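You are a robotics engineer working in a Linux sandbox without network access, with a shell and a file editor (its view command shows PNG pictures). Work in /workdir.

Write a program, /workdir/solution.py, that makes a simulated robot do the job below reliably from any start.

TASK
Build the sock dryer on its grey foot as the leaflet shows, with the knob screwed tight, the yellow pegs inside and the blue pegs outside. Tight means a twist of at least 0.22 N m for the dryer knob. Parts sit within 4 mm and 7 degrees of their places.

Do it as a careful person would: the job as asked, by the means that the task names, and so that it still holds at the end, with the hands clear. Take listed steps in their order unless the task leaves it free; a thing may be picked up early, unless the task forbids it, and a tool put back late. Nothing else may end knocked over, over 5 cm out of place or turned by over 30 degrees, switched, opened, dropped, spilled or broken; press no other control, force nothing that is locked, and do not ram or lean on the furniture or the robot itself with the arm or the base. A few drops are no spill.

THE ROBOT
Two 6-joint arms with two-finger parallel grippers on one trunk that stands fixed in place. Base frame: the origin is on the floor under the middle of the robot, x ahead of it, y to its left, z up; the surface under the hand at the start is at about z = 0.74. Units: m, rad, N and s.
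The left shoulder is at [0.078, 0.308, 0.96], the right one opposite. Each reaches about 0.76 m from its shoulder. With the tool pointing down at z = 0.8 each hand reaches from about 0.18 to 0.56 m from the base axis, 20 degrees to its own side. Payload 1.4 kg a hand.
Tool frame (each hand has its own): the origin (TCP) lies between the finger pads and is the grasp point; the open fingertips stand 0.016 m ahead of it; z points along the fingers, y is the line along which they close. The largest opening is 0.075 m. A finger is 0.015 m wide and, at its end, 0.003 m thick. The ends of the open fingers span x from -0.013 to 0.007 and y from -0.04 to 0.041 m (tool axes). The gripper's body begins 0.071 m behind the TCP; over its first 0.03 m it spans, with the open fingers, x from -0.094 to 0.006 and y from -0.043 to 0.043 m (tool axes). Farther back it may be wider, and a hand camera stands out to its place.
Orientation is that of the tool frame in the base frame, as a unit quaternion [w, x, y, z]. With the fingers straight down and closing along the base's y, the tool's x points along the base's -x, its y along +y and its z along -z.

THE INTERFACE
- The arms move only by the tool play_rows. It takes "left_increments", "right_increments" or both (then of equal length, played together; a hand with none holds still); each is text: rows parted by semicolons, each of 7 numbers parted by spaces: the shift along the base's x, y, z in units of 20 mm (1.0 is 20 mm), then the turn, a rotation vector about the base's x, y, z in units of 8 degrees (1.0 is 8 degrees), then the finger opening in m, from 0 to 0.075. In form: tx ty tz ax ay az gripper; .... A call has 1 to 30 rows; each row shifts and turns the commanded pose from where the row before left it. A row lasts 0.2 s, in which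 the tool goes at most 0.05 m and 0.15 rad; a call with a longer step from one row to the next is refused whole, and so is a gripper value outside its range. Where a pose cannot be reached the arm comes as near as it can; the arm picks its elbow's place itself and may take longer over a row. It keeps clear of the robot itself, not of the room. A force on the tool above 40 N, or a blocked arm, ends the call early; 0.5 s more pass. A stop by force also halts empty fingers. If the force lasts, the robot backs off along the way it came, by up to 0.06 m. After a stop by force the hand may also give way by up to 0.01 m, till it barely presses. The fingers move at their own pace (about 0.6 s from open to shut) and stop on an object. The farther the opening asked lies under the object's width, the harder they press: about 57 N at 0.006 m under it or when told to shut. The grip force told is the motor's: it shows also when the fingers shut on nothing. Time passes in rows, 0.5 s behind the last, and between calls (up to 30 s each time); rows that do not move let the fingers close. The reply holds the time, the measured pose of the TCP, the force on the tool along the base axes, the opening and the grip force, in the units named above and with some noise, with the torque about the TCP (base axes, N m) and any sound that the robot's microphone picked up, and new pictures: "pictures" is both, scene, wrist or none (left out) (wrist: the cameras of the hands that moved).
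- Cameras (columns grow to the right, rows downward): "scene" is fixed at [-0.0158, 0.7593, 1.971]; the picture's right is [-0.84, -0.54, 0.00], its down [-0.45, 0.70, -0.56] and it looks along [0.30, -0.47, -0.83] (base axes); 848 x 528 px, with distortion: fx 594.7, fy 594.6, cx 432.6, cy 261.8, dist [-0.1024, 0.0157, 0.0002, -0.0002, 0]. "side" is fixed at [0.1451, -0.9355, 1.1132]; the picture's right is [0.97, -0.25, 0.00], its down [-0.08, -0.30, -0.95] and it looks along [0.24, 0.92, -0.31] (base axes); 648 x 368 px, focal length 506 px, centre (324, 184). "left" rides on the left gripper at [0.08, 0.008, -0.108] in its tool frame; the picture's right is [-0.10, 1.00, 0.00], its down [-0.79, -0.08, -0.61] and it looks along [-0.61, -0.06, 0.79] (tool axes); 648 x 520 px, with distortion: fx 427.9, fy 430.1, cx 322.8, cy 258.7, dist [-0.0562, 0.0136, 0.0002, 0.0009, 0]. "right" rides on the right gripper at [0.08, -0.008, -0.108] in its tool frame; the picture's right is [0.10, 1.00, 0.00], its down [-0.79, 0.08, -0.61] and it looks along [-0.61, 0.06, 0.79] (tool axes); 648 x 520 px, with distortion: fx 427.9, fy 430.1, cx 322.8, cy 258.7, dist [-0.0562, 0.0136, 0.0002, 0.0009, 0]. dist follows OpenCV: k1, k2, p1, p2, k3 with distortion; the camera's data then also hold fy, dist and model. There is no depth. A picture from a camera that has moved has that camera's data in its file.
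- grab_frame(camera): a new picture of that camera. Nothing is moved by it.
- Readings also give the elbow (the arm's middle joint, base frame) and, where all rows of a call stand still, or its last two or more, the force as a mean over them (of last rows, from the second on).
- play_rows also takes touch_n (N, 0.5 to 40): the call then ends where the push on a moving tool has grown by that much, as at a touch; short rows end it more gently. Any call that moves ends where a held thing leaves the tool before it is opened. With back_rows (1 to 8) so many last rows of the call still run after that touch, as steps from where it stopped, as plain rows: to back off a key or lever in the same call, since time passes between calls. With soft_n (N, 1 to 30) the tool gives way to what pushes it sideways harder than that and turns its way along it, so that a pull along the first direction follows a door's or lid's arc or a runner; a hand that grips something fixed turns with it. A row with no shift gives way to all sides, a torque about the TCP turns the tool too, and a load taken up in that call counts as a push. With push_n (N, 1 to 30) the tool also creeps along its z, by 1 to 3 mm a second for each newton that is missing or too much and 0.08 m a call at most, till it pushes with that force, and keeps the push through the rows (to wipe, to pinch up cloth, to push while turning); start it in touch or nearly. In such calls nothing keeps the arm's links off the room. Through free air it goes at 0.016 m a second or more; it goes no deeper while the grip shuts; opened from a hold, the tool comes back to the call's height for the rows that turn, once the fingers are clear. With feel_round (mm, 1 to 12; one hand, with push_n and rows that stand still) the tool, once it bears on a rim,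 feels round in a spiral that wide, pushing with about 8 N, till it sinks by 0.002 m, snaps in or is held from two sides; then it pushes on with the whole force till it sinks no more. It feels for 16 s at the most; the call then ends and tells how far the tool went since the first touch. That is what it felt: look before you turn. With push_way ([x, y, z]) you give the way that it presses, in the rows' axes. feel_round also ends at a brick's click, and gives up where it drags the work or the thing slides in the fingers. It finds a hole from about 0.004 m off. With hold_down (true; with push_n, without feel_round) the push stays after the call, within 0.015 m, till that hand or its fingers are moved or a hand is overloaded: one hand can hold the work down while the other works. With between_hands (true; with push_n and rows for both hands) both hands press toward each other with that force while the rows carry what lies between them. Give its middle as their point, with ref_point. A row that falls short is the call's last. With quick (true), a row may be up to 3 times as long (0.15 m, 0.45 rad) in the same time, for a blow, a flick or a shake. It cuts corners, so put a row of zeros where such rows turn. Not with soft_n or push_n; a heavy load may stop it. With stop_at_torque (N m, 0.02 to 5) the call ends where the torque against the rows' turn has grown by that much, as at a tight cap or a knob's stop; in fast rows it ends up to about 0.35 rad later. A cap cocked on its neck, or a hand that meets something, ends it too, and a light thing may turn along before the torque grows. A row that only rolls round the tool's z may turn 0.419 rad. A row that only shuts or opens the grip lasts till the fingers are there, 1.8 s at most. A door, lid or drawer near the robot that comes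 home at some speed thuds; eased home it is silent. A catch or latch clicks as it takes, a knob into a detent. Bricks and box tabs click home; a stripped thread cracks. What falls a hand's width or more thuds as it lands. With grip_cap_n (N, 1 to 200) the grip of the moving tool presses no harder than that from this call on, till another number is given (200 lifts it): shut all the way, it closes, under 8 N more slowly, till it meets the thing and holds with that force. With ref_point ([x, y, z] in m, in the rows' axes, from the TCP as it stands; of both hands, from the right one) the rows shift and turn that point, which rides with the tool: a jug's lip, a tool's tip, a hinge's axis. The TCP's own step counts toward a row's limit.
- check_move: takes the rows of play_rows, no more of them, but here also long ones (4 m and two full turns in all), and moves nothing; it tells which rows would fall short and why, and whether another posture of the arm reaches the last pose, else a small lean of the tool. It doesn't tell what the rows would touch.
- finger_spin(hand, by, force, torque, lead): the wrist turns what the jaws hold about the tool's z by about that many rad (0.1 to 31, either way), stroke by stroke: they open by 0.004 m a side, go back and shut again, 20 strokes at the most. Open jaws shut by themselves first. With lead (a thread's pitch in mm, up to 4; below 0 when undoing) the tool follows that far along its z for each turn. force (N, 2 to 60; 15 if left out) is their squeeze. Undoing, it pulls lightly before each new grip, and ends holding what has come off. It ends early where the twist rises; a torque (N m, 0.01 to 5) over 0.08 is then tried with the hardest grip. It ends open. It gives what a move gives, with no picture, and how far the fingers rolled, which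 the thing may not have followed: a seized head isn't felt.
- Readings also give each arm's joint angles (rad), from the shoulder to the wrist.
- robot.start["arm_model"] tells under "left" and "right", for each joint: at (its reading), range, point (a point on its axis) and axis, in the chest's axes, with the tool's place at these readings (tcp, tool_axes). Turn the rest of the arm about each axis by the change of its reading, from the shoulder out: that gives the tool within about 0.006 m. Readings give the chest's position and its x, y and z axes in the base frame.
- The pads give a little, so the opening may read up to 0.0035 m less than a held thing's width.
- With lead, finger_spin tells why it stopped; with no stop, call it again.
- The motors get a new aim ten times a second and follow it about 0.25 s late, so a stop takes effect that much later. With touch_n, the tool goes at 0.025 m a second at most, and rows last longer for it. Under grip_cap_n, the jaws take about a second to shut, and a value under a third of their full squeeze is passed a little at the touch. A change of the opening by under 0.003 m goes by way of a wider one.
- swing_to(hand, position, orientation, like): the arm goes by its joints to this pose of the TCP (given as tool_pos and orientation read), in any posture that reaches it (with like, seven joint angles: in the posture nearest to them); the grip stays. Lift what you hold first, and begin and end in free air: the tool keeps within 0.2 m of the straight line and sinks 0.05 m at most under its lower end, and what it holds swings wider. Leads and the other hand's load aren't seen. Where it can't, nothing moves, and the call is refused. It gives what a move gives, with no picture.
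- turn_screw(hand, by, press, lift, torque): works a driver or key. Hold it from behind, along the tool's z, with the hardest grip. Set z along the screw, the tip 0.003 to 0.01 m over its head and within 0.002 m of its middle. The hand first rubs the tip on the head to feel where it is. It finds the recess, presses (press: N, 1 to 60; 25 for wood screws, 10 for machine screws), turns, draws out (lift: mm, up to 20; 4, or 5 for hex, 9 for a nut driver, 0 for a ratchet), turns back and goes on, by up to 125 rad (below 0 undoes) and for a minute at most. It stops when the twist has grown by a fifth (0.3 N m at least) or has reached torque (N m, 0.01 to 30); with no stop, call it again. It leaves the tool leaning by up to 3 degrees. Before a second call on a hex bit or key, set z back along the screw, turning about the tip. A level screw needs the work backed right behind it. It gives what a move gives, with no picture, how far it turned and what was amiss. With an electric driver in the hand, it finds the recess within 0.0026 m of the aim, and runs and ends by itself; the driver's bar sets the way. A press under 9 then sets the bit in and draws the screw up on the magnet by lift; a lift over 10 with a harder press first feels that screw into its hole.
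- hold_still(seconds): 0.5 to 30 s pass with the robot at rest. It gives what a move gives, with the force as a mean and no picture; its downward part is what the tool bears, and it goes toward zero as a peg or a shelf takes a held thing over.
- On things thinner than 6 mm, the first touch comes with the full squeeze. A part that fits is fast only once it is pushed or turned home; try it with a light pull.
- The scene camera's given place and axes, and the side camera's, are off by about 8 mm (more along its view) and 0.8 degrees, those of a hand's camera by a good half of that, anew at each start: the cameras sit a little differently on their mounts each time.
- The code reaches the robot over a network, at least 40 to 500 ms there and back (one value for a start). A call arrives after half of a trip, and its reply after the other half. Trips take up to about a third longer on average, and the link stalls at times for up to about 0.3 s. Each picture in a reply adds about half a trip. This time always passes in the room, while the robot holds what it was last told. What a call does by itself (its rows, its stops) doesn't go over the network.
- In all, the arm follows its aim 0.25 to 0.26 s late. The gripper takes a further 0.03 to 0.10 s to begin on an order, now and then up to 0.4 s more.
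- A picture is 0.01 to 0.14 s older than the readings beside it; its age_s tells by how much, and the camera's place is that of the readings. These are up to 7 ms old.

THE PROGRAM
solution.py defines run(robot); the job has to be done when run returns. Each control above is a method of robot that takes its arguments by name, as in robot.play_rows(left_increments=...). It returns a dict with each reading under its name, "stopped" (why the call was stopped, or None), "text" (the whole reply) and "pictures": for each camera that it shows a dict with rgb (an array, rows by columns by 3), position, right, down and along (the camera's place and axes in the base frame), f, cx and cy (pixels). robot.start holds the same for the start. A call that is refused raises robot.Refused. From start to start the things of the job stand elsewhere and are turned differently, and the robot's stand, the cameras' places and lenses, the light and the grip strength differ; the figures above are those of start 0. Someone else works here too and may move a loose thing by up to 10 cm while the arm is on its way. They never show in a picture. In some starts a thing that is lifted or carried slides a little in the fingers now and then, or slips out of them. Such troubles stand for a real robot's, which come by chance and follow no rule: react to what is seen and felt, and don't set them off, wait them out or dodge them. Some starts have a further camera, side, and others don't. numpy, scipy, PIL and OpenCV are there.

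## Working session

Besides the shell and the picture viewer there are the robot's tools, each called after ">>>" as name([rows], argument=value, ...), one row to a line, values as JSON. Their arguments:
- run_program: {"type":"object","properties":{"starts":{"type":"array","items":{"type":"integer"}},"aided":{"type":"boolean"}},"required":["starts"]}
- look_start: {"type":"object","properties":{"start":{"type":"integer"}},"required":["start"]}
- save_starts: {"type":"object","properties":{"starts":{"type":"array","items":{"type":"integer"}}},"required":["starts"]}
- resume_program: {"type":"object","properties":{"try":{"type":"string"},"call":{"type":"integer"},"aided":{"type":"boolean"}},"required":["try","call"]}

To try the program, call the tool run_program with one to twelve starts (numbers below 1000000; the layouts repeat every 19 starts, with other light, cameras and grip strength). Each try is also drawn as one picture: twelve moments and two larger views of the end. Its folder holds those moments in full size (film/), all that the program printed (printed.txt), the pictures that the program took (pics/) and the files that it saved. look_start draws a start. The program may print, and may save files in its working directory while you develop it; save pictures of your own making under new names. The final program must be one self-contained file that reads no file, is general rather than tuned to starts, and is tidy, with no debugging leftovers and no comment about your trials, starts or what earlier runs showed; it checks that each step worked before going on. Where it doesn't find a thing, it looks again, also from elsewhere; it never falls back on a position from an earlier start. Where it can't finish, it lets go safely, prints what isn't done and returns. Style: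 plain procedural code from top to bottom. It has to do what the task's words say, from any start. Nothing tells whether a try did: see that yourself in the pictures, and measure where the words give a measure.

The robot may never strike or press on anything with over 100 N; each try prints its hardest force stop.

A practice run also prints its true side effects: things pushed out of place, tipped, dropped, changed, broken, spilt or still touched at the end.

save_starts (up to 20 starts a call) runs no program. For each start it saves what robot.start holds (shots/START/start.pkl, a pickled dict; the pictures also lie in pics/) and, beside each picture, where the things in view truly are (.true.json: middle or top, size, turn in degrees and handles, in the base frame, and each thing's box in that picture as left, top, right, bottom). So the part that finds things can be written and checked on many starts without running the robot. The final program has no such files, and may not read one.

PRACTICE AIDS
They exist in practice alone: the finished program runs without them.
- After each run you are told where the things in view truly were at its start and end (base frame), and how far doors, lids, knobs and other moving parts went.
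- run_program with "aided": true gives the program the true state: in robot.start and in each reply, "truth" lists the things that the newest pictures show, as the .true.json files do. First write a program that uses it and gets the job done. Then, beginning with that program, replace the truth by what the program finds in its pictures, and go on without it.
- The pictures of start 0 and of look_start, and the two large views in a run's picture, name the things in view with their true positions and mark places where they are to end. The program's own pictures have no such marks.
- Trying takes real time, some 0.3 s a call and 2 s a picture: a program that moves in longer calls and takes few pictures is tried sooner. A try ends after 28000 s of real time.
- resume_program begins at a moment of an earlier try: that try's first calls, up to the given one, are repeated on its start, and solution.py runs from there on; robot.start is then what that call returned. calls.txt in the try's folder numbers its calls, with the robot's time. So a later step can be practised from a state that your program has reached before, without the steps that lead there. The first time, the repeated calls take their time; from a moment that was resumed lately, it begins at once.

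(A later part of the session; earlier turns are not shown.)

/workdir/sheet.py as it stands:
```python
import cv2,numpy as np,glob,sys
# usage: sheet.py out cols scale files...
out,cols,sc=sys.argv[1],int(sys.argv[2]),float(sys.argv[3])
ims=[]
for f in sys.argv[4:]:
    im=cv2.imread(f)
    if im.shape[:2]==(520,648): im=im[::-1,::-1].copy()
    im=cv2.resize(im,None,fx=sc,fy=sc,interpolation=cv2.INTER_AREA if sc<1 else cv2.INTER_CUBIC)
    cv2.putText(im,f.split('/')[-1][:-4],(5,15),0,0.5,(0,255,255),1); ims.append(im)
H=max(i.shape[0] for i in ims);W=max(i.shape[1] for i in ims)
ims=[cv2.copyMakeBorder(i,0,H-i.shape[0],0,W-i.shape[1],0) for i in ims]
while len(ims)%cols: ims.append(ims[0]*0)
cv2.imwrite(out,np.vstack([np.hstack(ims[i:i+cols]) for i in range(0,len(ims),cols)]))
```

View /workdir/v/a.png

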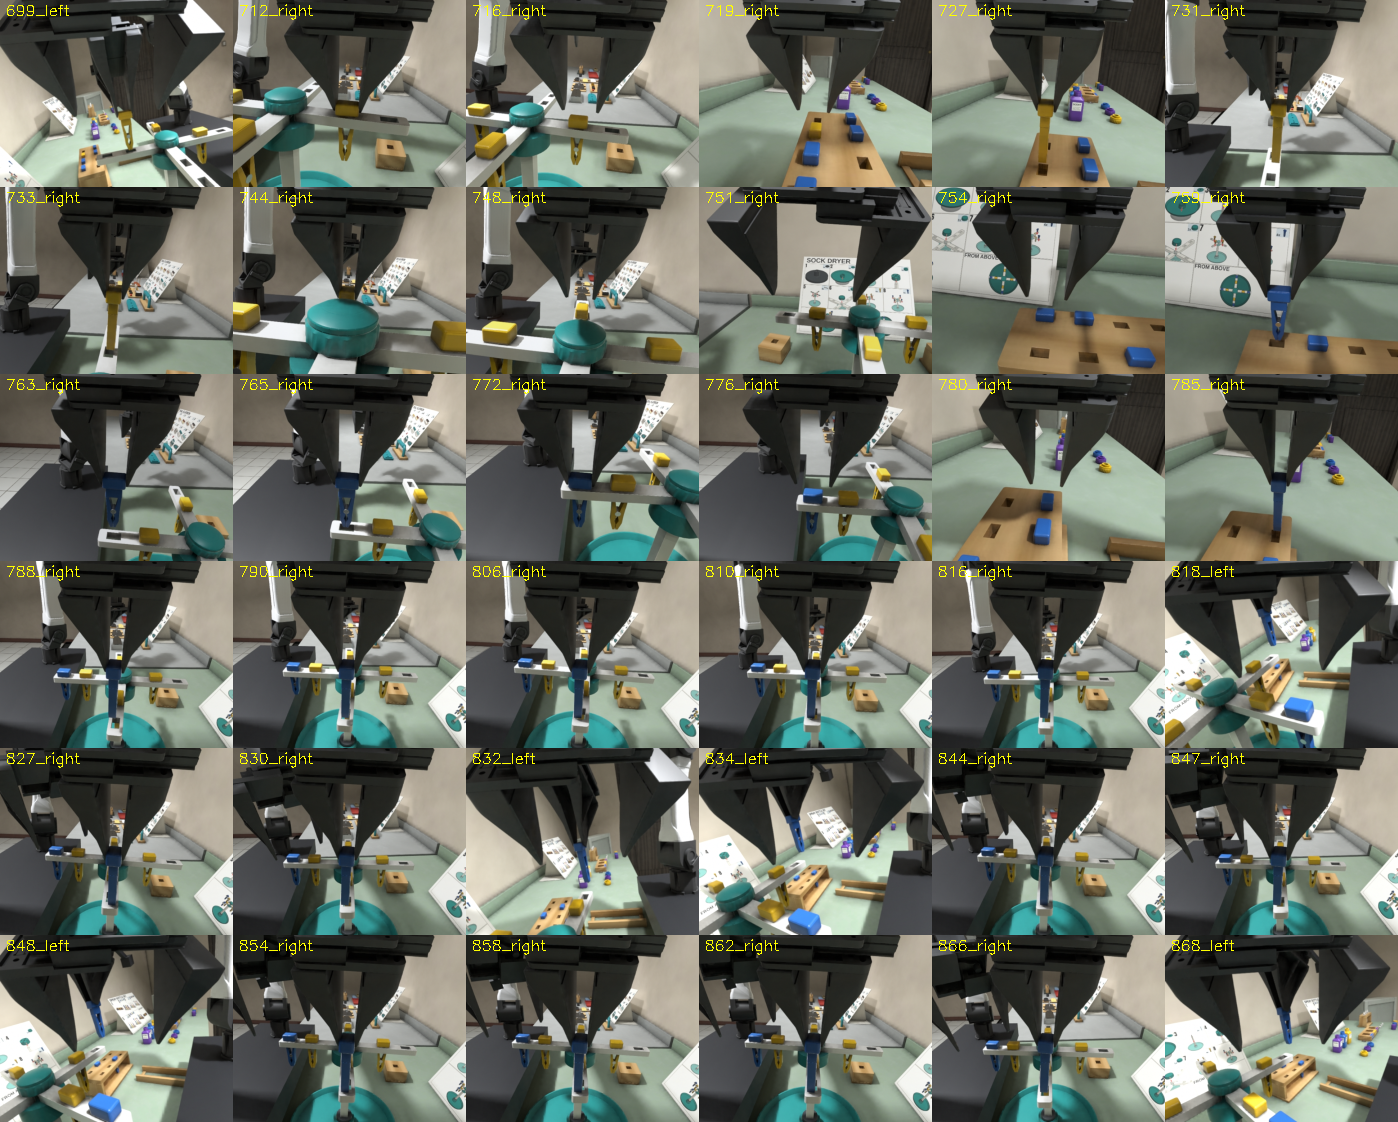

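View /workdir/v/b.png

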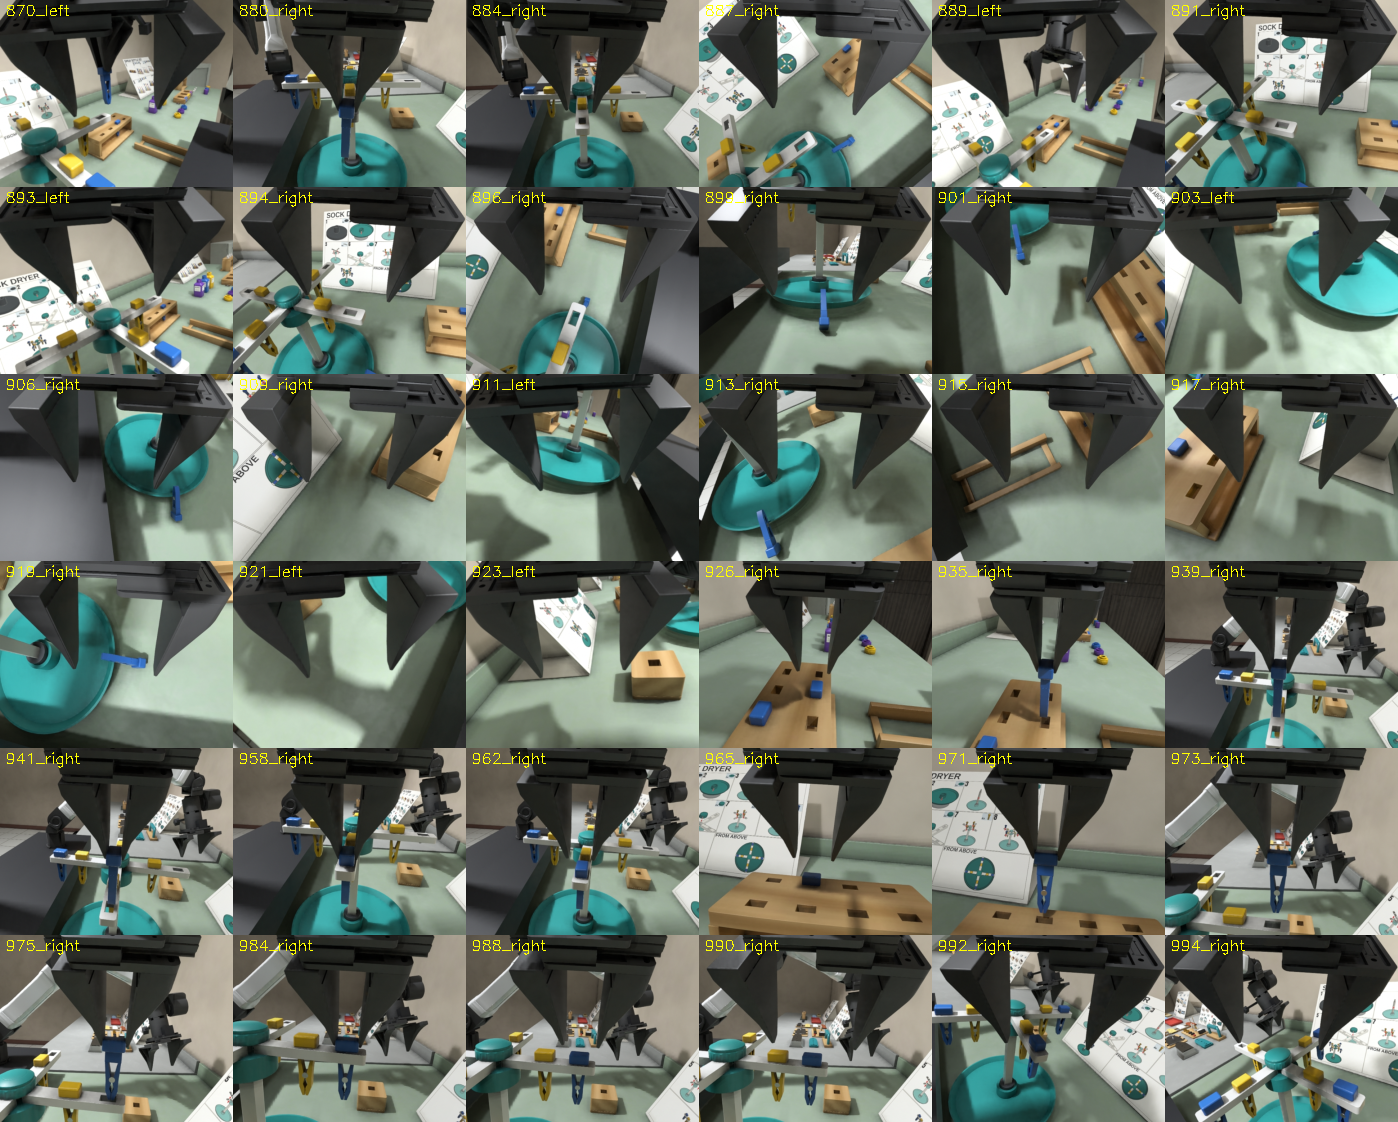

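```bash
cd /workdir && sed -n 353,716p src/70_handle.py
```

```text
def spread_at(found, spread, point):
    """The uncertainty of a fit, as shift and turn about the point in base axes."""
    R, arm = found['axes'][:3, :3], point - found['axes'][:3, 3]
    move = np.block([[R, np.cross(R.T, arm).T], [0 * R, R]])
    return move @ spread @ move.T


def tip_of(name):
    return carry(PARTS[name]['T'], FITS[PARTS[name]['kind']][1])


def sight_on(pic, on, change, tip):
    """How far a thing is from where it is thought to be (about the point tip), and the spread of that.
    The hub's arms tell of it too."""
    weights, errors = [], []
    for name in [on] + fitted('arm') * (on == 'hub'):
        aim = observe(pic, name, [0.005, 0.005, 0.002 + 0.002 * (name != on), 0.02, 0.02, 0.06], 0.009,
                      change @ PARTS[name]['T'])
        print('%d n%d' % (aim['match'] * 100, aim['count']), end=' ')  # DEBUG
        if aim['match'] > 0.55 and aim['count'] > (18 if name == on else 30):
            play = spread_at(dict(axes=PARTS[name]['T']), ARM_PLAY * (name != on), tip)
            weights.append(np.linalg.inv(spread_at(aim, np.linalg.inv(aim['information']), tip) + play))
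            errors.append(error_about(tip, inv(change) @ aim['unbiased'], PARTS[name]['T']))
    if not weights:
        return None, None
    spread = np.linalg.inv(sum(weights))
    return spread @ sum(w @ e for w, e in zip(weights, errors)), spread


def align(hand, on, pic):
    """Corrects the pose of the thing 'on' relative to the held one; tells whether the picture shows both."""
    name = HANDS[hand]['holds']
    before = tip_of(name)
    held = see_held(pic) if pic['hand'] == hand else observe(pic, name, [0.004] * 3 + [0.015] * 3, 0.01)
    if held['match'] < 0.5:
        return False
    tip = tip_of(name)
    sight = unit(tip - pic['T'][:3, 3])
    # A picture tells little about distance, unless the thing has plainly slid.
    nearer = sight * (sight @ (tip - before))
    set_pose(on, shift(nearer) @ PARTS[on]['T'])
    STATE['doubt'][:3, :3] += np.outer(sight, sight) * norm(tip - before - 0.5 * nearer) ** 2
    print('    align', pic['hand'][0], '%d' % (held['match'] * 100), end=' ')  # DEBUG
    error, spread = sight_on(pic, on, held['T'] @ inv(PARTS[name]['T']), tip)
    if error is None:
        return False
    noise = np.diag(np.repeat([0.15 * MM, 0.006], 3) ** 2) + spread + spread_at(held, held['spread'], tip)
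    noise[:3, :3] += np.outer(sight, sight) * (3 * MM if name == 'knob' else 1.5 * MM) ** 2
    doubt = STATE['doubt'] + DRIFT
    gain = doubt @ np.linalg.inv(doubt + noise)
    step = gain @ error
    print((step * [1e3, 1e3, 1e3, 57, 57, 57]).round(1))  # DEBUG
    set_pose(on, shift(tip) @ delta(step) @ shift(-tip) @ PARTS[on]['T'])
    STATE.update(doubt=doubt - gain @ doubt, last_sight=unit(sight * [1, 1, 0]))
    return True


def watch(hand, on, mouth):
    """A picture of the place where the held thing goes in, by the other hand and from a new side."""
    name = HANDS[hand]['holds']
    points = np.vstack([carry(PARTS[n]['T'], PARTS[n]['model']['edges'][:, :3]) for n in (name, on)])
    points = points[np.argsort(norm(points - mouth))[:160:2]]
    return picture_of(points, 0.16, 0.28, [name, on],
                      liking=lambda sight: -np.abs(sight @ STATE['last_sight']) - 1.5 * np.abs(sight[:, 2] + 0.6))


def press(hand, goals, forces, step=0.003):
    """Aims the soft arm through poses that may lie inside what it meets; its load's tip pushes with these forces."""
    tip, path = tip_of(HANDS[hand]['holds']), []
    leads = [lead_for(hand, force, tip) for force in forces]
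    for a, b, before, lead in zip([tool(hand), *goals], goals, [0 * leads[0], *leads], leads):
        leg = straight(hand, b, a, step)
        if slack(leg).min() < -0.02:
            raise Trouble('out of reach')
        path += list((leg + np.linspace(before, lead, len(leg)))[1:])
    make_way(hand, path)
    if follow({hand: [*path, path[-1]]}, free=False) == FELL_SHORT and not HANDS[OTHER[hand]]['holds']:
        park(OTHER[hand])


def choose_place(hand):
    """The free place that the hand can best reach with its present grip, or None."""
    H = HANDS[hand]
    kind, grip = PARTS[H['holds']]['kind'], inv(H['grasp'])
    table = grips(kind)
    if not np.isfinite(table['placing'][np.abs(table['pose'] - grip)[:, :3].dot([1, 1, 1, 20]).sum(1).argmin()]):
        return None
    widths = np.array([H['held_width']])
    costs = placing_costs(hand, H['holds'], grip[None], widths, np.zeros(1), goals_for(kind), least=-0.001)[0]
    return places_for(kind)[costs.argmin()] if np.isfinite(costs.min()) else None


def over_place(hand, on, seat, height, aside=(0, 0), tilt=(0, 0, 0)):
    """The tool's pose when the held thing is this far from its place, and turned about its tip (base axes)."""
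    H = HANDS[hand]
    home = PARTS[on]['T'] @ seat
    tip = carry(home, FITS[PARTS[H['holds']]['kind']][1])
    return shift(tip + home[:3, 2] * height) @ delta([*aside[:2], 0, *tilt]) @ shift(-tip) @ home @ inv(H['grasp'])


def off_place(name, on, seat):
    """How far a thing's tip is from its place, in the place's axes."""
    return carry(inv(PARTS[on]['T'] @ seat), tip_of(name)) - FITS[PARTS[name]['kind']][1]


def line_up(hand, on, seat, thorough):
    """Looks at the held thing and its place; the other hand looks too if the holder can't see both, or if asked."""
    depth, tip, _ = FITS[PARTS[HANDS[hand]['holds']]['kind']]
    seen = align(hand, on, take_picture(hand))
    for _ in range(2):
        if thorough or not seen:
            thorough = False
            seen = align(hand, on, watch(hand, on, carry(PARTS[on]['T'] @ seat, UP * depth + tip))) or seen
    return seen


EDGE_FIRST = dict(dish=-8 * DEG, post=7 * DEG, yellow=10 * DEG, blue=10 * DEG)
FIRST_DEPTH = dict(dish=0.008, post=0.0085, hub=0.009, arm=0.009, knob=0.009, yellow=0.011, blue=0.011)
FALL_HOME = ('dish', 'post', 'hub')
# How high over its place a part may look and still count as fitted; the knob is screwed down afterwards.
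SEATED = dict(dish=0.0055, post=0.007, hub=0.0055, arm=0.0055, knob=0.012, yellow=0.0035, blue=0.0035)


def work(hand, on, seat, steps, pace=0.003):
    """Each step gives the tip's height over its place, its shift aside, its tilt and its push."""
    press(hand, [over_place(hand, on, seat, *step[:3]) for step in steps], [step[3] for step in steps], pace)
    print('   ', (off_place(HANDS[hand]['holds'], on, seat) / MM).round(1), np.round(STATE['reply'][hand + '_ft_force']), end='')  # DEBUG
    return off_place(HANDS[hand]['holds'], on, seat)[2]


def poise(hand, goal):
    """Brings the held thing's tip to rest at the goal."""
    H = HANDS[hand]
    tip = carry(H['grasp'], FITS[PARTS[H['holds']]['kind']][1])
    slide_to(hand, goal, 0.006)
    settle(hand, goal, 0.55 * MM + 0.003 * norm(tip), tip, 4)


def goes_in(hand, on, seat):
    """Aims the held thing a little way into its place; the soft arm gives way if it doesn't go in."""
    name = HANDS[hand]['holds']
    height = FITS[PARTS[name]['kind']][0] - FIRST_DEPTH[PARTS[name]['kind']]
    if off_place(name, on, seat)[2] > height + 0.0035:
        work(hand, on, seat, [(height, NONE, NONE, NONE)])
    off = off_place(name, on, seat)
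    return off[2] < height + 0.0035 and norm(off[:2]) < 0.012


def peck(hand, on, seat):
    """Lowers the held thing straight onto its place; tells whether it goes in."""
    H = HANDS[hand]
    name = H['holds']
    depth = FITS[PARTS[name]['kind']][0]
    poise(hand, over_place(hand, on, seat, depth + 0.003))
    print('\n  peck', HANDS[hand]['holds'], hand[0], (off_place(HANDS[hand]['holds'], on, seat) / MM).round(1), end='')  # DEBUG
    early = off_place(name, on, seat)[2] - depth
    if early > 0.01:
        H['grasp'] = H['grasp'] @ shift(-UP * early)
        relax(hand)
        raise Trouble('the %s touches sooner than thought' % name)
    return goes_in(hand, on, seat)


def draw_in(hand, on, seat, mouth, way):
    """A blunt thing goes in edge first: it is tilted, drawn over the mouth and set upright.
    Tells whether it may have caught."""
    name = HANDS[hand]['holds']
    tilt = EDGE_FIRST[PARTS[name]['kind']] * np.cross(UP, way)
    poise(hand, over_place(hand, on, seat, mouth + 0.003, -0.0045 * way, tilt))
    print('\n  draw', HANDS[hand]['holds'], hand[0], (off_place(HANDS[hand]['holds'], on, seat) / MM).round(1), end='')  # DEBUG
    work(hand, on, seat, [(mouth - 0.001, -0.0045 * way, tilt, -0.6 * UP),
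                          (mouth - 0.001, -0.004 * way, tilt, way - 0.6 * UP),
                          (mouth - 0.002, 0.005 * way, tilt, 2 * way - 0.6 * UP)], 0.0015)
    if PARTS[name]['kind'] in HEADS and norm(off_place(name, on, seat)[:2]) > 0.018:
        return False
    work(hand, on, seat, [(mouth - 0.002, 0.003 * way, tilt, way - 2 * UP),
                          (mouth - 0.004, 0.002 * way, 0.5 * tilt, 0.5 * way - 2.5 * UP),
                          (mouth - 0.006, NONE, NONE, -2.5 * UP)])
    return True


def sway(hand, on, seat, height, down, sideways, tilt, twisting):
    """Bears down on the held thing while pushing and tilting it all round and turning it to and fro."""
    angles = np.linspace(0, 4 * np.pi, 25)
    ways = np.sqrt(np.sin(angles / 4).clip(0))[:, None] * turn(2, angles)[:, :3, 0]
    print('\n  sway', down, end='')  # DEBUG
    tilts = tilt * np.cross(UP, ways) + UP * (twisting * norm(ways) * np.sin(1.5 * angles))[:, None]
    steps = [(height, NONE, turned, sideways * way - down * UP) for turned, way in zip(tilts, ways)]
    return work(hand, on, seat, steps, 0.007)


def enter_place(hand, on, seat, attempt):
    """One attempt to get the held thing's tip into its place."""
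    if peck(hand, on, seat):
        return True
    name = HANDS[hand]['holds']
    kind = PARTS[name]['kind']
    mouth = max(off_place(name, on, seat)[2], FITS[kind][0] - 0.0025)
    if kind in EDGE_FIRST and (kind != 'post' or attempt % 2):
        way = (PARTS[on]['T'] @ seat @ turn(2, np.pi / 2 + attempt * (np.pi if kind in HEADS else 2.4)))[:3, 0]
        if not draw_in(hand, on, seat, mouth, way):
            return False
        if goes_in(hand, on, seat):
            return True
    sway(hand, on, seat, off_place(name, on, seat)[2] - 0.001, 2, 1.1 if kind == 'post' else 1.6, 0, 3 * DEG)
    return goes_in(hand, on, seat)


def beside_slot(pic, name, on, seat):
    """Whether the picture shows a held peg beside its arm, and not in the slot."""
    across = (PARTS[on]['T'] @ seat)[:3, 1]
    arm = max((observe(pic, on, [0.005, 0.005, 0.003, 0.02, 0.02, 0.06], 0.009, shift(across * aside) @ PARTS[on]['T'])
               for aside in (0, -0.008, 0.008)), key=lambda f: f['evidence'])
    return arm['match'] > 0.7 and arm['count'] > 40 and norm((inv(arm['T'] @ seat) @ PARTS[name]['T'])[:2, 3]) > 0.009


def push_home(hand, on, seat):
    """Pushes a thing that has entered its place down and rocks it on where it sticks; tells whether it is home."""
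    name = HANDS[hand]['holds']
    depth = FITS[PARTS[name]['kind']][0]
    set_pose(on, shift((PARTS[on]['T'] @ seat)[:3, :3] @ (off_place(name, on, seat) * [0.7, 0.7, 0])) @ PARTS[on]['T'])
    print('\n  push', end='')  # DEBUG
    height = work(hand, on, seat, [(0, NONE, NONE, -1.5 * UP)], 0.004)
    for force in (3, 3, 4, 4, 6, 8):
        before = height
        if height > 0.0012:
            height = sway(hand, on, seat, max(height - 0.006, -0.001), force, 0.4, 2 * DEG, 1.5 * DEG)
        if height < 0.004 or before - height < 0.001:
            relax(hand)
            pic = take_picture(hand)
            align(hand, on, pic)
            if PARTS[name]['kind'] in HEADS and beside_slot(pic, name, on, seat):
                print('  beside')  # DEBUG
                return False
            *aside, height = off_place(name, on, seat)
            print('  home', (off_place(name, on, seat) / MM).round(1))  # DEBUG
            if height < -0.009 or norm(aside) > 0.012:
                return False
            if height < (0.0045 if name in FALL_HOME else 0.0028):
                return True
            if height > depth - 0.012 and (norm(aside) > 0.004 or force > 3):
                return False
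    return name in FALL_HOME and height < 0.012 and norm(off_place(name, on, seat)[:2]) < 0.008


def put_in(hand, on, seat):
    """Brings the held thing over its place, lines it up by sight and lowers it till it is home."""
    H = HANDS[hand]
    name = H['holds']
    depth, tip, _ = FITS[PARTS[name]['kind']]
    mouth = carry(seat, UP * depth + tip)
    set_pose(on, shift(carry(PARTS[on]['T'], mouth)) @ turn(2, heading(PARTS[on]['T'])) @ shift(-mouth))
    PARTS[name]['homes'][1:] = [(on, PARTS[on]['T'] @ seat, seat)]
    STATE.update(doubt=FIRST_DOUBT.copy(), last_sight=NONE)
    travel(hand, over_place(hand, on, seat, depth + HOVER))
    if name == 'dish':
        see_held(take_picture(hand))
    elif not line_up(hand, on, seat, False):
        find_dryer()
        raise Trouble('the place of the %s is not where it was' % name)
    H['place'], free_sag = (on, seat), H['sag']
    for attempt in range(5):
        if slack(joints_for(hand, over_place(hand, on, seat, depth + 0.005))) < 0.04:
            raise Trouble('the %s has shifted in the fingers' % name)
        if name != 'dish':
            slide_to(hand, over_place(hand, on, seat, depth + 0.005), 0.006)
            line_up(hand, on, seat, name in ('post', 'knob') or attempt > 0)
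        if name == 'knob':
            home = catch_thread(hand, on, seat, attempt)
        else:
            home = enter_place(hand, on, seat, attempt) and push_home(hand, on, seat)
        if home:
            return
        H['sag'] = free_sag
        draw_out(hand, on, seat)
    H['place'] = None
    find_dryer()
    raise Trouble('the %s does not go in' % name)


def draw_out(hand, on, seat):
    """Lifts the held thing clear of its place; it is rocked meanwhile, so that it doesn't take the dryer along."""
    name = HANDS[hand]['holds']
    depth = FITS[PARTS[name]['kind']][0]
    for _ in range(4):
        height = off_place(name, on, seat)[2]
        if height < depth + 0.004:
            heights = np.linspace(height, depth + 0.009, int((depth + 0.009 - height) / 0.002) + 2)[1:]
            print('\n  out', end='')  # DEBUG
            work(hand, on, seat, [(h, NONE, 1.5 * DEG * (h < depth) * turn(2, k)[:3, 0], NONE)
                                  for k, h in enumerate(heights)], 0.007)


def seen_height(pic, name):
    """How far over its place the picture puts a fitted thing; infinite if it doesn't show both."""
    part = PARTS[name]
    on, seat = part['place']
    doubt = [0.004] * 3 + [0.02, 0.02, 0.05]
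    if name == 'post':   # little of the foot shows, so its dish is fitted with it
        both = joined(MODELS[on], [(MODELS['dish'], PARTS['dish']['place'][1])])
        under = track(pic, both, PARTS[on]['T'], doubt, 0.018, [on, 'dish'])
    else:
        under = observe(pic, on, doubt)
    if under['match'] < 0.55 or under['count'] < (80 if name == 'post' else 18):
        print('    check', name, 'unseen')  # DEBUG
        return np.inf
    place = under['T'] @ seat
    play = 0.05 if part['kind'] == 'arm' else 0.02
    found = track(pic, part['model'], place, [0.0007, 0.0007, 0.006, play, play, 0.05], 0.006, [name], place[:3, 3])
    print('    check', name, '%d %d' % (under['match'] * 100, found['match'] * 100), (error_about(place[:3, 3], found['T'], place)[:3] * 1e3).round(1))  # DEBUG
    return (inv(place) @ found['T'])[2, 3] if found['match'] + found['score'] > 1 else np.inf


def lowest_seen(pic, name, enough):
    """The least height over its place that pictures give for a fitted thing.
    It looks from new sides till that is low enough."""
    names = [name, PARTS[name]['on']]
    points = np.vstack([carry(PARTS[n]['T'], PARTS[n]['model']['edges'][::5, :3]) for n in names])
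    far = 0.4 if name in FALL_HOME else 0.3
    height = seen_height(pic, name)
    for _ in range(3):
        if height > enough:
            last = unit((middle_of(PARTS[name]) - pic['T'][:3, 3]) * [1, 1, 0])
            pic = picture_of(points, far - 0.1, far, names,
                             liking=lambda sight: -np.abs(sight[:, 2] + 0.6) - 0.6 * np.abs(sight @ last))
            height = min(height, seen_height(pic, name))
    return height


def with_fitted(name):
    """The drawing of a thing with all that is fitted on it, and their names."""
    others = [(*with_fitted(other), part['place'][1])
              for other, part in PARTS.items() if part['state'] == 'fitted' and part['on'] == name]
    model = HEADS.get(PARTS[name]['kind'], PARTS[name]['model'])
    return joined(model, [(other, seat) for other, _,
                          seat in others]), [name] + [n for _, names, _ in others for n in names]


def find_dryer():
    """Finds the dryer anew by its uppermost parts; gives the picture. Each arm has some play of its own."""
    root = 'hub' if fitted('hub') else 'post' if fitted('post') else 'foot'
    model, names = with_fitted(root)
    T, pic = find_again(model, names, 0.5 - 0.04 * len(fitted('arm')))
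    before = shift(PARTS[root]['T'][:3, 3]) @ turn(2, heading(PARTS[root]['T']))
    # A flat view doesn't show how the socket is turned.
    if root == 'foot' and unit(carry(T, UP * 0.05) - pic['T'][:3, 3])[2] > -0.5:
        T = T @ turn(2, heading(before) - heading(T))
    if norm((T - before)[:2, 3]) > 0.008 or root == 'foot':
        note('foot', T @ inv(before) @ PARTS['foot']['T'], [])
    set_pose(root, T)
    for name in names[1:]:
        on, seat = PARTS[name]['place']
        set_pose(name, PARTS[on]['T'] @ seat)
    for name in fitted('arm'):
        found = track(pic, with_fitted(name)[0], PARTS[name]['T'], [0.005] * 3 + [0.03, 0.03, 0.06], 0.008, names)
        if found['match'] > 0.55:
            set_pose(name, PARTS[name]['T'] @ turn(2, heading(inv(PARTS[name]['T']) @ found['T'])))
    return pic


# ---------------------------------------------------------------- the knob

TIGHT = 0.45   # as the motors read it: the 0.22 N m that is asked for, the joints' own friction and a reserve
```

```bash
cd /workdir/runs/026_start129/pics && python /workdir/sheet.py /workdir/v/a.png 3 0.72 785_right.png 790_right.png 818_left.png 832_left.png 848_left.png 866_right.png 868_left.png 870_left.png 880_right.png
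```

```text
(no output)
```

View /workdir/v/a.png

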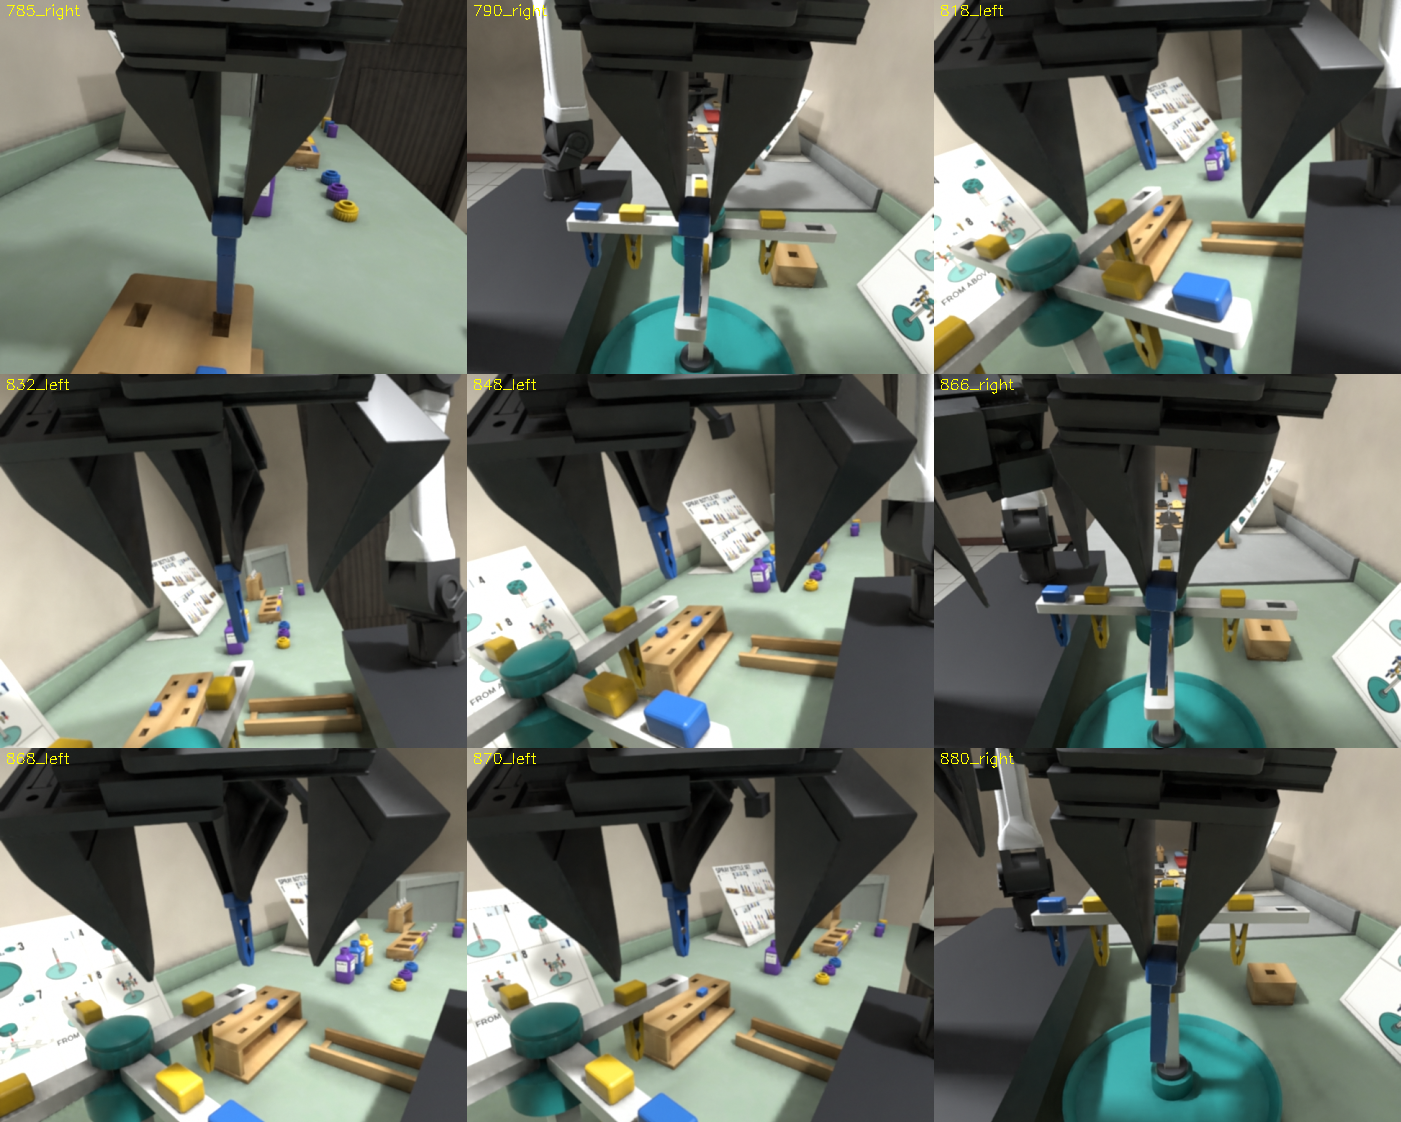

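```bash
cd /workdir/runs/026_start127/pics && ls *.png | wc -l; python /workdir/sheet.py /workdir/v/a.png 6 0.36 $(ls *.png | sort -n | grep -v "scene\|side" | head -54 | tail -42)
```

```text
184
```

View /workdir/v/a.png

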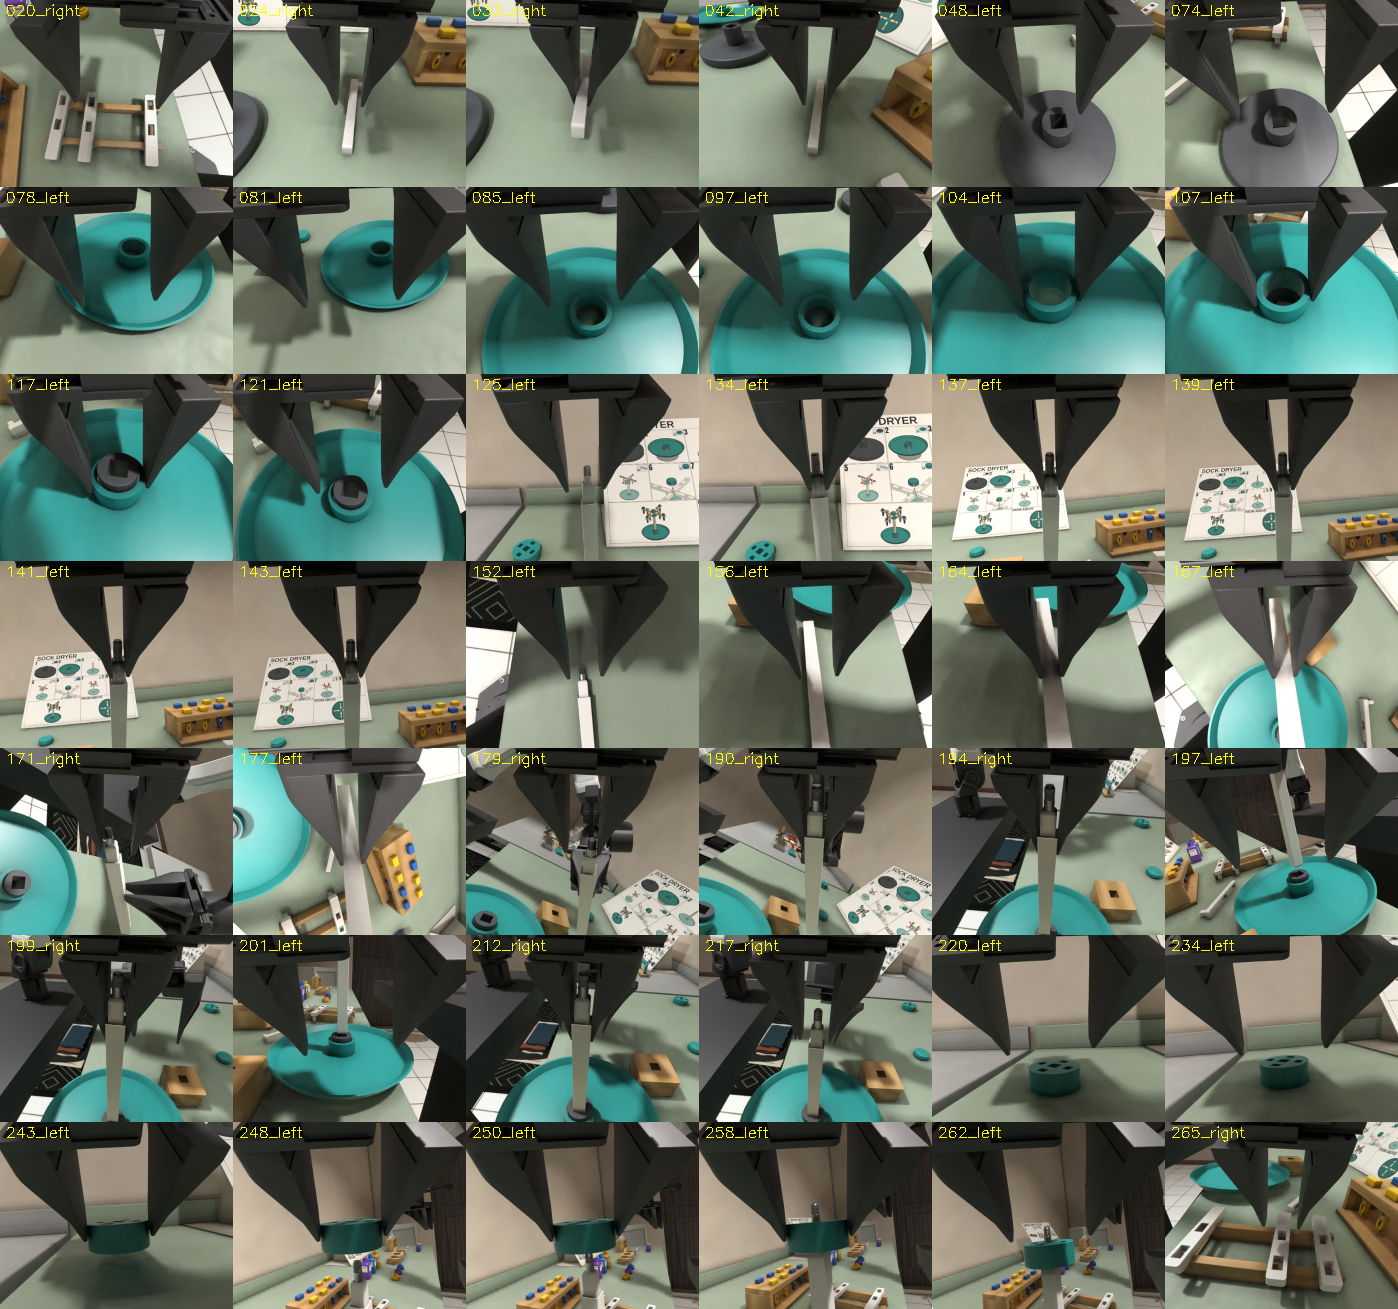

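```bash
cd /workdir && sed -n 1,259p src/30_vision.py | sed -n '9,34p;104,259p'; sed -n 388,413p src/50_find.py
```

```text
def ramp(value, low, high):
    return np.clip((value - low) / (high - low), 0, 1)


def chroma(rgb, blur):
    g = np.log(cv2.GaussianBlur(rgb.astype(np.float32), (0, 0), blur) + 4)
    return g[..., 0] - g[..., 1], g[..., 2] - g[..., 1]


def layers(pic):
    """The picture's tones (times 50) and how much each pixel has of each colour (0 to 255)."""
    if 'layers' not in pic:
        g = np.sqrt(pic['rgb'].astype(np.float32) / 255 + 0.01) * 100
        tones = g @ np.array([[1 / 3, 1.5, 0.75], [1 / 3, -1.5, 0.75], [1 / 3, 0, -1.5]], np.float32)
        a, b = (c - np.float32(t) for c, t in zip(chroma(pic['rgb'], 0.9), HANDS[pic['hand']]['table_colour']))
        teal = ramp(-a, 0.12, 0.3) * ramp(b, 0.26, 0.19)
        plain = ramp(a + b, 0.05, 0.12) * ramp(np.abs(a - 0.08), 0.16, 0.1) * ramp(np.abs(b - 0.13), 0.19, 0.14)
        yellow = ramp(-b, 0.5, 0.75) * ramp(a, 0, 0.1)
        blue = ramp(b, 0.25, 0.4) * ramp(-a, 0, 0.12)
        wood = ramp(a, 0.15, 0.24) * ramp(-b, 0.05, 0.15) * (1 - yellow)
        colours = [teal, plain, yellow, blue, wood, np.maximum(yellow, blue)]
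        pic['layers'] = ((cv2.GaussianBlur(tones, (0, 0), 0.6) * 50).astype(np.int16),
                         (np.array(colours) * 255).astype(np.uint8))
    return pic['layers']


def colour_at(pic, colour, uv):
    maps = layers(pic)[1]
    u, v = (np.clip(uv[..., k].round().astype(int), 0, maps.shape[2 - k] - 1) for k in (0, 1))
    return maps[colour, v, u] / 255


def nearest_edges(pic, uv, normal, colour, crease, span):
    """For each point: the offset of the likeliest edge along its normal, and how far to trust it."""
    s = np.arange(-span - 1.5, span + 1.6, 0.5)
    across = uv[:, None] + s[None, :, None] * normal[:, None]
    tones = 0
    for k in (-1.5, 0, 1.5):
        at = (across + k * (normal[:, ::-1] * [1, -1])[:, None]).astype(np.float32)
        tones = tones + cv2.remap(layers(pic)[0], at[..., 0], at[..., 1], cv2.INTER_LINEAR,
                                  borderMode=cv2.BORDER_REPLICATE) / 150
    slope = norm(tones[:, 2:] - tones[:, :-2])
    inside, outside = (colour_at(pic, colour[:, None], across[:, 2:-2] + k * normal[:, None]) for k in (-2.2, 2.2))
    liking = (0.3 + 0.7 * inside) * (1 - 0.4 * outside * ~crease[:, None])
    peak = (slope[:, 1:-1] >= slope[:, 2:]) & (slope[:, 1:-1] > slope[:, :-2])
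    merit = peak * np.sqrt(np.minimum(slope[:, 1:-1], 12)) * liking * np.exp(-0.5 * (s[2:-2] / (0.6 * span)) ** 2)
    k, r = merit.argmax(1), np.arange(len(uv))
    before, top, after = slope[r, k], slope[r, k + 1], slope[r, k + 2]
    offset = s[k + 2] + np.clip(0.25 * (before - after) / np.minimum(before - 2 * top + after, -1e-6), -0.5, 0.5)
    return offset, ramp(top, 0.5, 2.5) * (merit.max(1) > 0), inside[r, k]


def fit(pic, model, guess, axes, doubt, covers, start=None, spans=(6, 4, 3, 2, 2)):
    """Refines a pose. doubt: how far the guess may be off along and about the axes of the frame 'axes'."""
    to_camera, from_part = inv(pic['T']) @ axes, inv(axes) @ guess
    x = np.zeros(6) if start is None else twist(inv(axes) @ start @ inv(from_part))
    prior = np.diag(np.asarray(doubt, float) ** -2)
    for span in spans:
        rows, X, uv, normal, crease = outline(pic, model, axes @ delta(x) @ from_part, covers)
        if len(rows) < 12:
            return dict(NO_FIT, T=guess)
        offset, trust, inside = nearest_edges(pic, uv, normal, model['edges'][rows, 14].astype(int), crease, span)
        J = np.array([((project(pic, carry(to_camera @ delta(x + e) @ from_part, X)) - uv) * normal).sum(1) / 1e-6
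                      for e in np.eye(6) * 1e-6]).T
        share, step = np.where(crease, 0.35, 1.0), np.zeros(6)
        for power in (1, 1, 2, 2):
            misses = (J @ step - offset) / (0.25 * span)
            weight = 0.5 * trust * share * (0.4 + 0.6 * inside) / (1 + misses ** 2) ** power
            H = J.T @ (J * weight[:, None])
            step = np.linalg.solve(H + prior, J.T @ (weight * offset) - prior @ x)
        x = x + step
    leeway = model.get('fluting', 0) * pic['f'] / norm(carry(to_camera @ from_part, model['middle']))
    good = ramp(np.abs(J @ step - offset) - leeway, 1.3, 0.6) * ramp(trust, 0, 0.4) * share
    unbiased = x + np.linalg.solve(H + VAGUE, J.T @ (weight * (offset - J @ step)))
    tinted = (good * (0.3 + 0.7 * ramp(inside, 0, 0.5))).sum()
    spill = (colour_at(pic, model['edges'][rows, 14].astype(int), uv + 4 * normal) * ~crease).sum()
    return dict(T=axes @ delta(x) @ from_part, score=tinted / share.sum(), match=good.sum() / share.sum(),
                count=good.sum(),
                evidence=0.85 * (good.sum() + tinted) - 0.7 * share.sum() - 1.5 * spill,
                lead=2 * good.sum() - share.sum(),
                shown=len(rows), marks=np.c_[uv, normal, 2 * good - share], strain=np.sqrt(x @ prior @ x), axes=axes,
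                spread=np.linalg.inv(H + prior), unbiased=axes @ delta(unbiased) @ from_part, information=H + VAGUE)


def advantage(a, b):
    """How much better the picture bears out fit a than fit b, where their drawings differ."""
    gains = []
    for own, other in ((a['marks'], b['marks']), (b['marks'], a['marks'])):
        apart = own[:, None, :2] - other[:, :2]
        parallel = np.abs(own[:, 2:4] @ other[:, 2:4].T) > 0.9
        shared = parallel & (np.abs((apart * other[:, 2:4]).sum(2)) < 2.5) & (norm(apart) < 12)
        gains.append(own[~shared.any(1), 4].sum())
    return gains[0] - gains[1]


def scan(pic, model, poses, reach, covers):
    """Slides each pose over the picture by up to reach pixels; gives (match, pose), the best first."""
    drawn = [(T, outline(pic, model, T, covers)) for T in poses]
    drawn = [(T, o) for T, o in drawn if len(o[0]) >= 12]
    if not drawn:
        return []
    tones, colours = layers(pic)
    pixels = np.vstack([o[2] for _, o in drawn])
    corner = pixels.min(0).astype(int) - 5 - reach
    size = pixels.max(0).astype(int) + 6 + reach - corner
    used = np.unique(model['edges'][:, 14]).astype(int)
    move = np.c_[np.eye(2), -corner].astype(np.float32)
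    patch = cv2.warpAffine(tones, move, tuple(size), borderMode=cv2.BORDER_REPLICATE).astype(np.float32) / 50
    patch = cv2.GaussianBlur(patch, (0, 0), 0.8)
    gx, gy = cv2.Sobel(patch, -1, 1, 0, scale=1 / 8), cv2.Sobel(patch, -1, 0, 1, scale=1 / 8)
    power = (gx * gx + gy * gy).sum(2)
    gain = 1 / ((np.sqrt(power) + 1e-3) * (np.sqrt(power) + 1.5))
    tint = cv2.warpAffine(colours[used].max(0), move, tuple(size)).astype(np.float32) / 255
    field = np.dstack([(gx * gx - gy * gy).sum(2) * gain, 2 * (gx * gy).sum(2) * gain, tint])
    field = cv2.GaussianBlur(field, (0, 0), 1.0)
    found = []
    for T, (_, X, uv, normal, crease) in drawn:
        stencil = np.zeros((*(size - 2 * reach)[::-1], 3), np.float32)
        share = np.where(crease, 0.35, 1.0)
        for layer, side, value in ((0, 0, normal[:, 0] ** 2 - normal[:, 1] ** 2), (1, 0, 2 * normal.prod(1)),
                                   (2, -2.5, 0.5), (2, 3, -0.25 * ~crease)):
            u, v = (uv + side * normal - corner - reach).round().astype(int).T
            np.add.at(stencil[..., layer], (v, u), value * share / (share.sum() + 15))
        _, match, _, at = cv2.minMaxLoc(cv2.matchTemplate(field, stencil, cv2.TM_CCORR))
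        middle = carry(inv(pic['T']) @ T, X.mean(0))
        moved = sight_line(pic, project(pic, middle) + at - reach) * middle[2]
        found.append((match, shift(pic['T'][:3, :3] @ (moved - middle)) @ T))
    return sorted(found, key=lambda f: -f[0])


def take_picture(hand, pic=None):
    """A new picture of the hand's camera, with the camera's pose as well as it is known."""
    pic = dict(pic or STATE['robot'].grab_frame(camera=hand)['pictures'][hand], hand=hand)
    read = delta(twist(frame(pic['right'], pic['down'], pic['along'], pic['position']))) @ inv(CAMERA_MOUNT[hand])
    take_reading(hand, joints(hand, read))
    pic.update(q=HANDS[hand]['q'], width=HANDS[hand]['width'], other_tool=tool(OTHER[hand]),
               other_width=HANDS[OTHER[hand]]['width'])
    return place_camera(pic)


def place_camera(pic):
    pic['tool'] = tool_at(pic['hand'], pic['q'])
    pic['T'] = pic['tool'] @ HANDS[pic['hand']]['mount']
    return pic


def in_view(pic, points, covers):
    """Pixels of the points (base frame), and which of them are in view."""
    X = carry(inv(pic['T']), points)
    uv = project(pic, X)
    seen = in_picture(pic, X, uv) & (norm(X) < 0.62)
    seen[seen] = ~covered(pic, points[seen], covers)
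    return uv, seen


def own_covers(pic, margin=0.6 * MM):
    return [(gripper_solids(pic['width']), pic['tool'], margin), (PLATE_SOLIDS, EYE, 0.005)]


def learn_table_colour(hand, pictures):
    """Colours are judged against the bare table's."""
    grid = np.mgrid[0.2:0.62:0.01, -0.55:0.55:0.01, TABLE:TABLE + 0.5].reshape(3, -1).T
    samples = []
    for pic in pictures:
        uv, seen = in_view(pic, grid, own_covers(pic, 2 * MM))
        u, v = uv[seen].astype(int).T
        samples.append(np.stack([c[v, u] for c in chroma(pic['rgb'], 1.5)], -1))
    samples = np.vstack(samples)
    colour = max(samples[::25], key=lambda s: (norm(samples - s) < 0.04).sum())
    HANDS[hand]['table_colour'] = np.median(samples[norm(samples - colour) < 0.06], axis=0)


def learn_mount(hand, pictures):
    """Finds from the fingers' outline how the camera sits on the gripper."""
    fits = []
    for pic in pictures:
        model = draw_fingers(pic['width'])
        _, start = scan(pic, model, [pic['tool'] @ shift(UP * z) for z in np.arange(-16, 17, 2) * MM], 40, [])[0]
        found = fit(pic, model, pic['tool'], pic['T'], [0.006] * 3 + [0.005] * 3, [], start)
        fits.append((found['score'], twist(inv(found['T']) @ pic['T'])))
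    fits.sort(key=lambda f: -f[0])
    HANDS[hand]['mount'] = delta(np.median([f[1] for f in fits[:3]], axis=0))
        if pictures:
            discover_all(pictures, 0.65 if attempt < 3 else 0.55 if attempt < 7 else 0.47, first_time)
        if not missing():
            return
        try:
            pictures.append(picture_of(next_to_see(pictures, missing()[0], near, tried), 0.24, 0.4))
        except Trouble as trouble:
            print('looking elsewhere:', trouble)
    print('not found so far:', ', '.join(missing()))
    STATE['absent'] += [kind for kind in missing() if kind in ('rack', 'leaflet')]


def survey(robot):
    """Both hands look over the table from a few places high above it."""
    pictures = [take_picture(hand, robot.start['pictures'][hand]) for hand in SIDE]
    for position, yaw, lean in SURVEY:
        poses = {hand: pointing(np.multiply(position, [1, s, 1]), yaw * s * DEG, lean * DEG)
                 for hand, s in SIDE.items()}
        follow({hand: paced(hand, straight(hand, poses[hand])) for hand in SIDE})
        pictures += [take_picture(hand) for hand in SIDE]
    for hand in SIDE:
        own = [pic for pic in pictures if pic['hand'] == hand]
        learn_table_colour(hand, own)
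        learn_mount(hand, own[:4])
        HANDS[hand]['lens'] = own[0]
    search([place_camera(pic) for pic in pictures], STATE['lost_at'], True)
```

```bash
cd /workdir/runs/026_start127/pics && python /workdir/sheet.py /workdir/v/b.png 7 0.31 $(ls *.png | sort -n | grep -v "scene\|side" | head -110 | tail -56)
```

```text
(no output)
```

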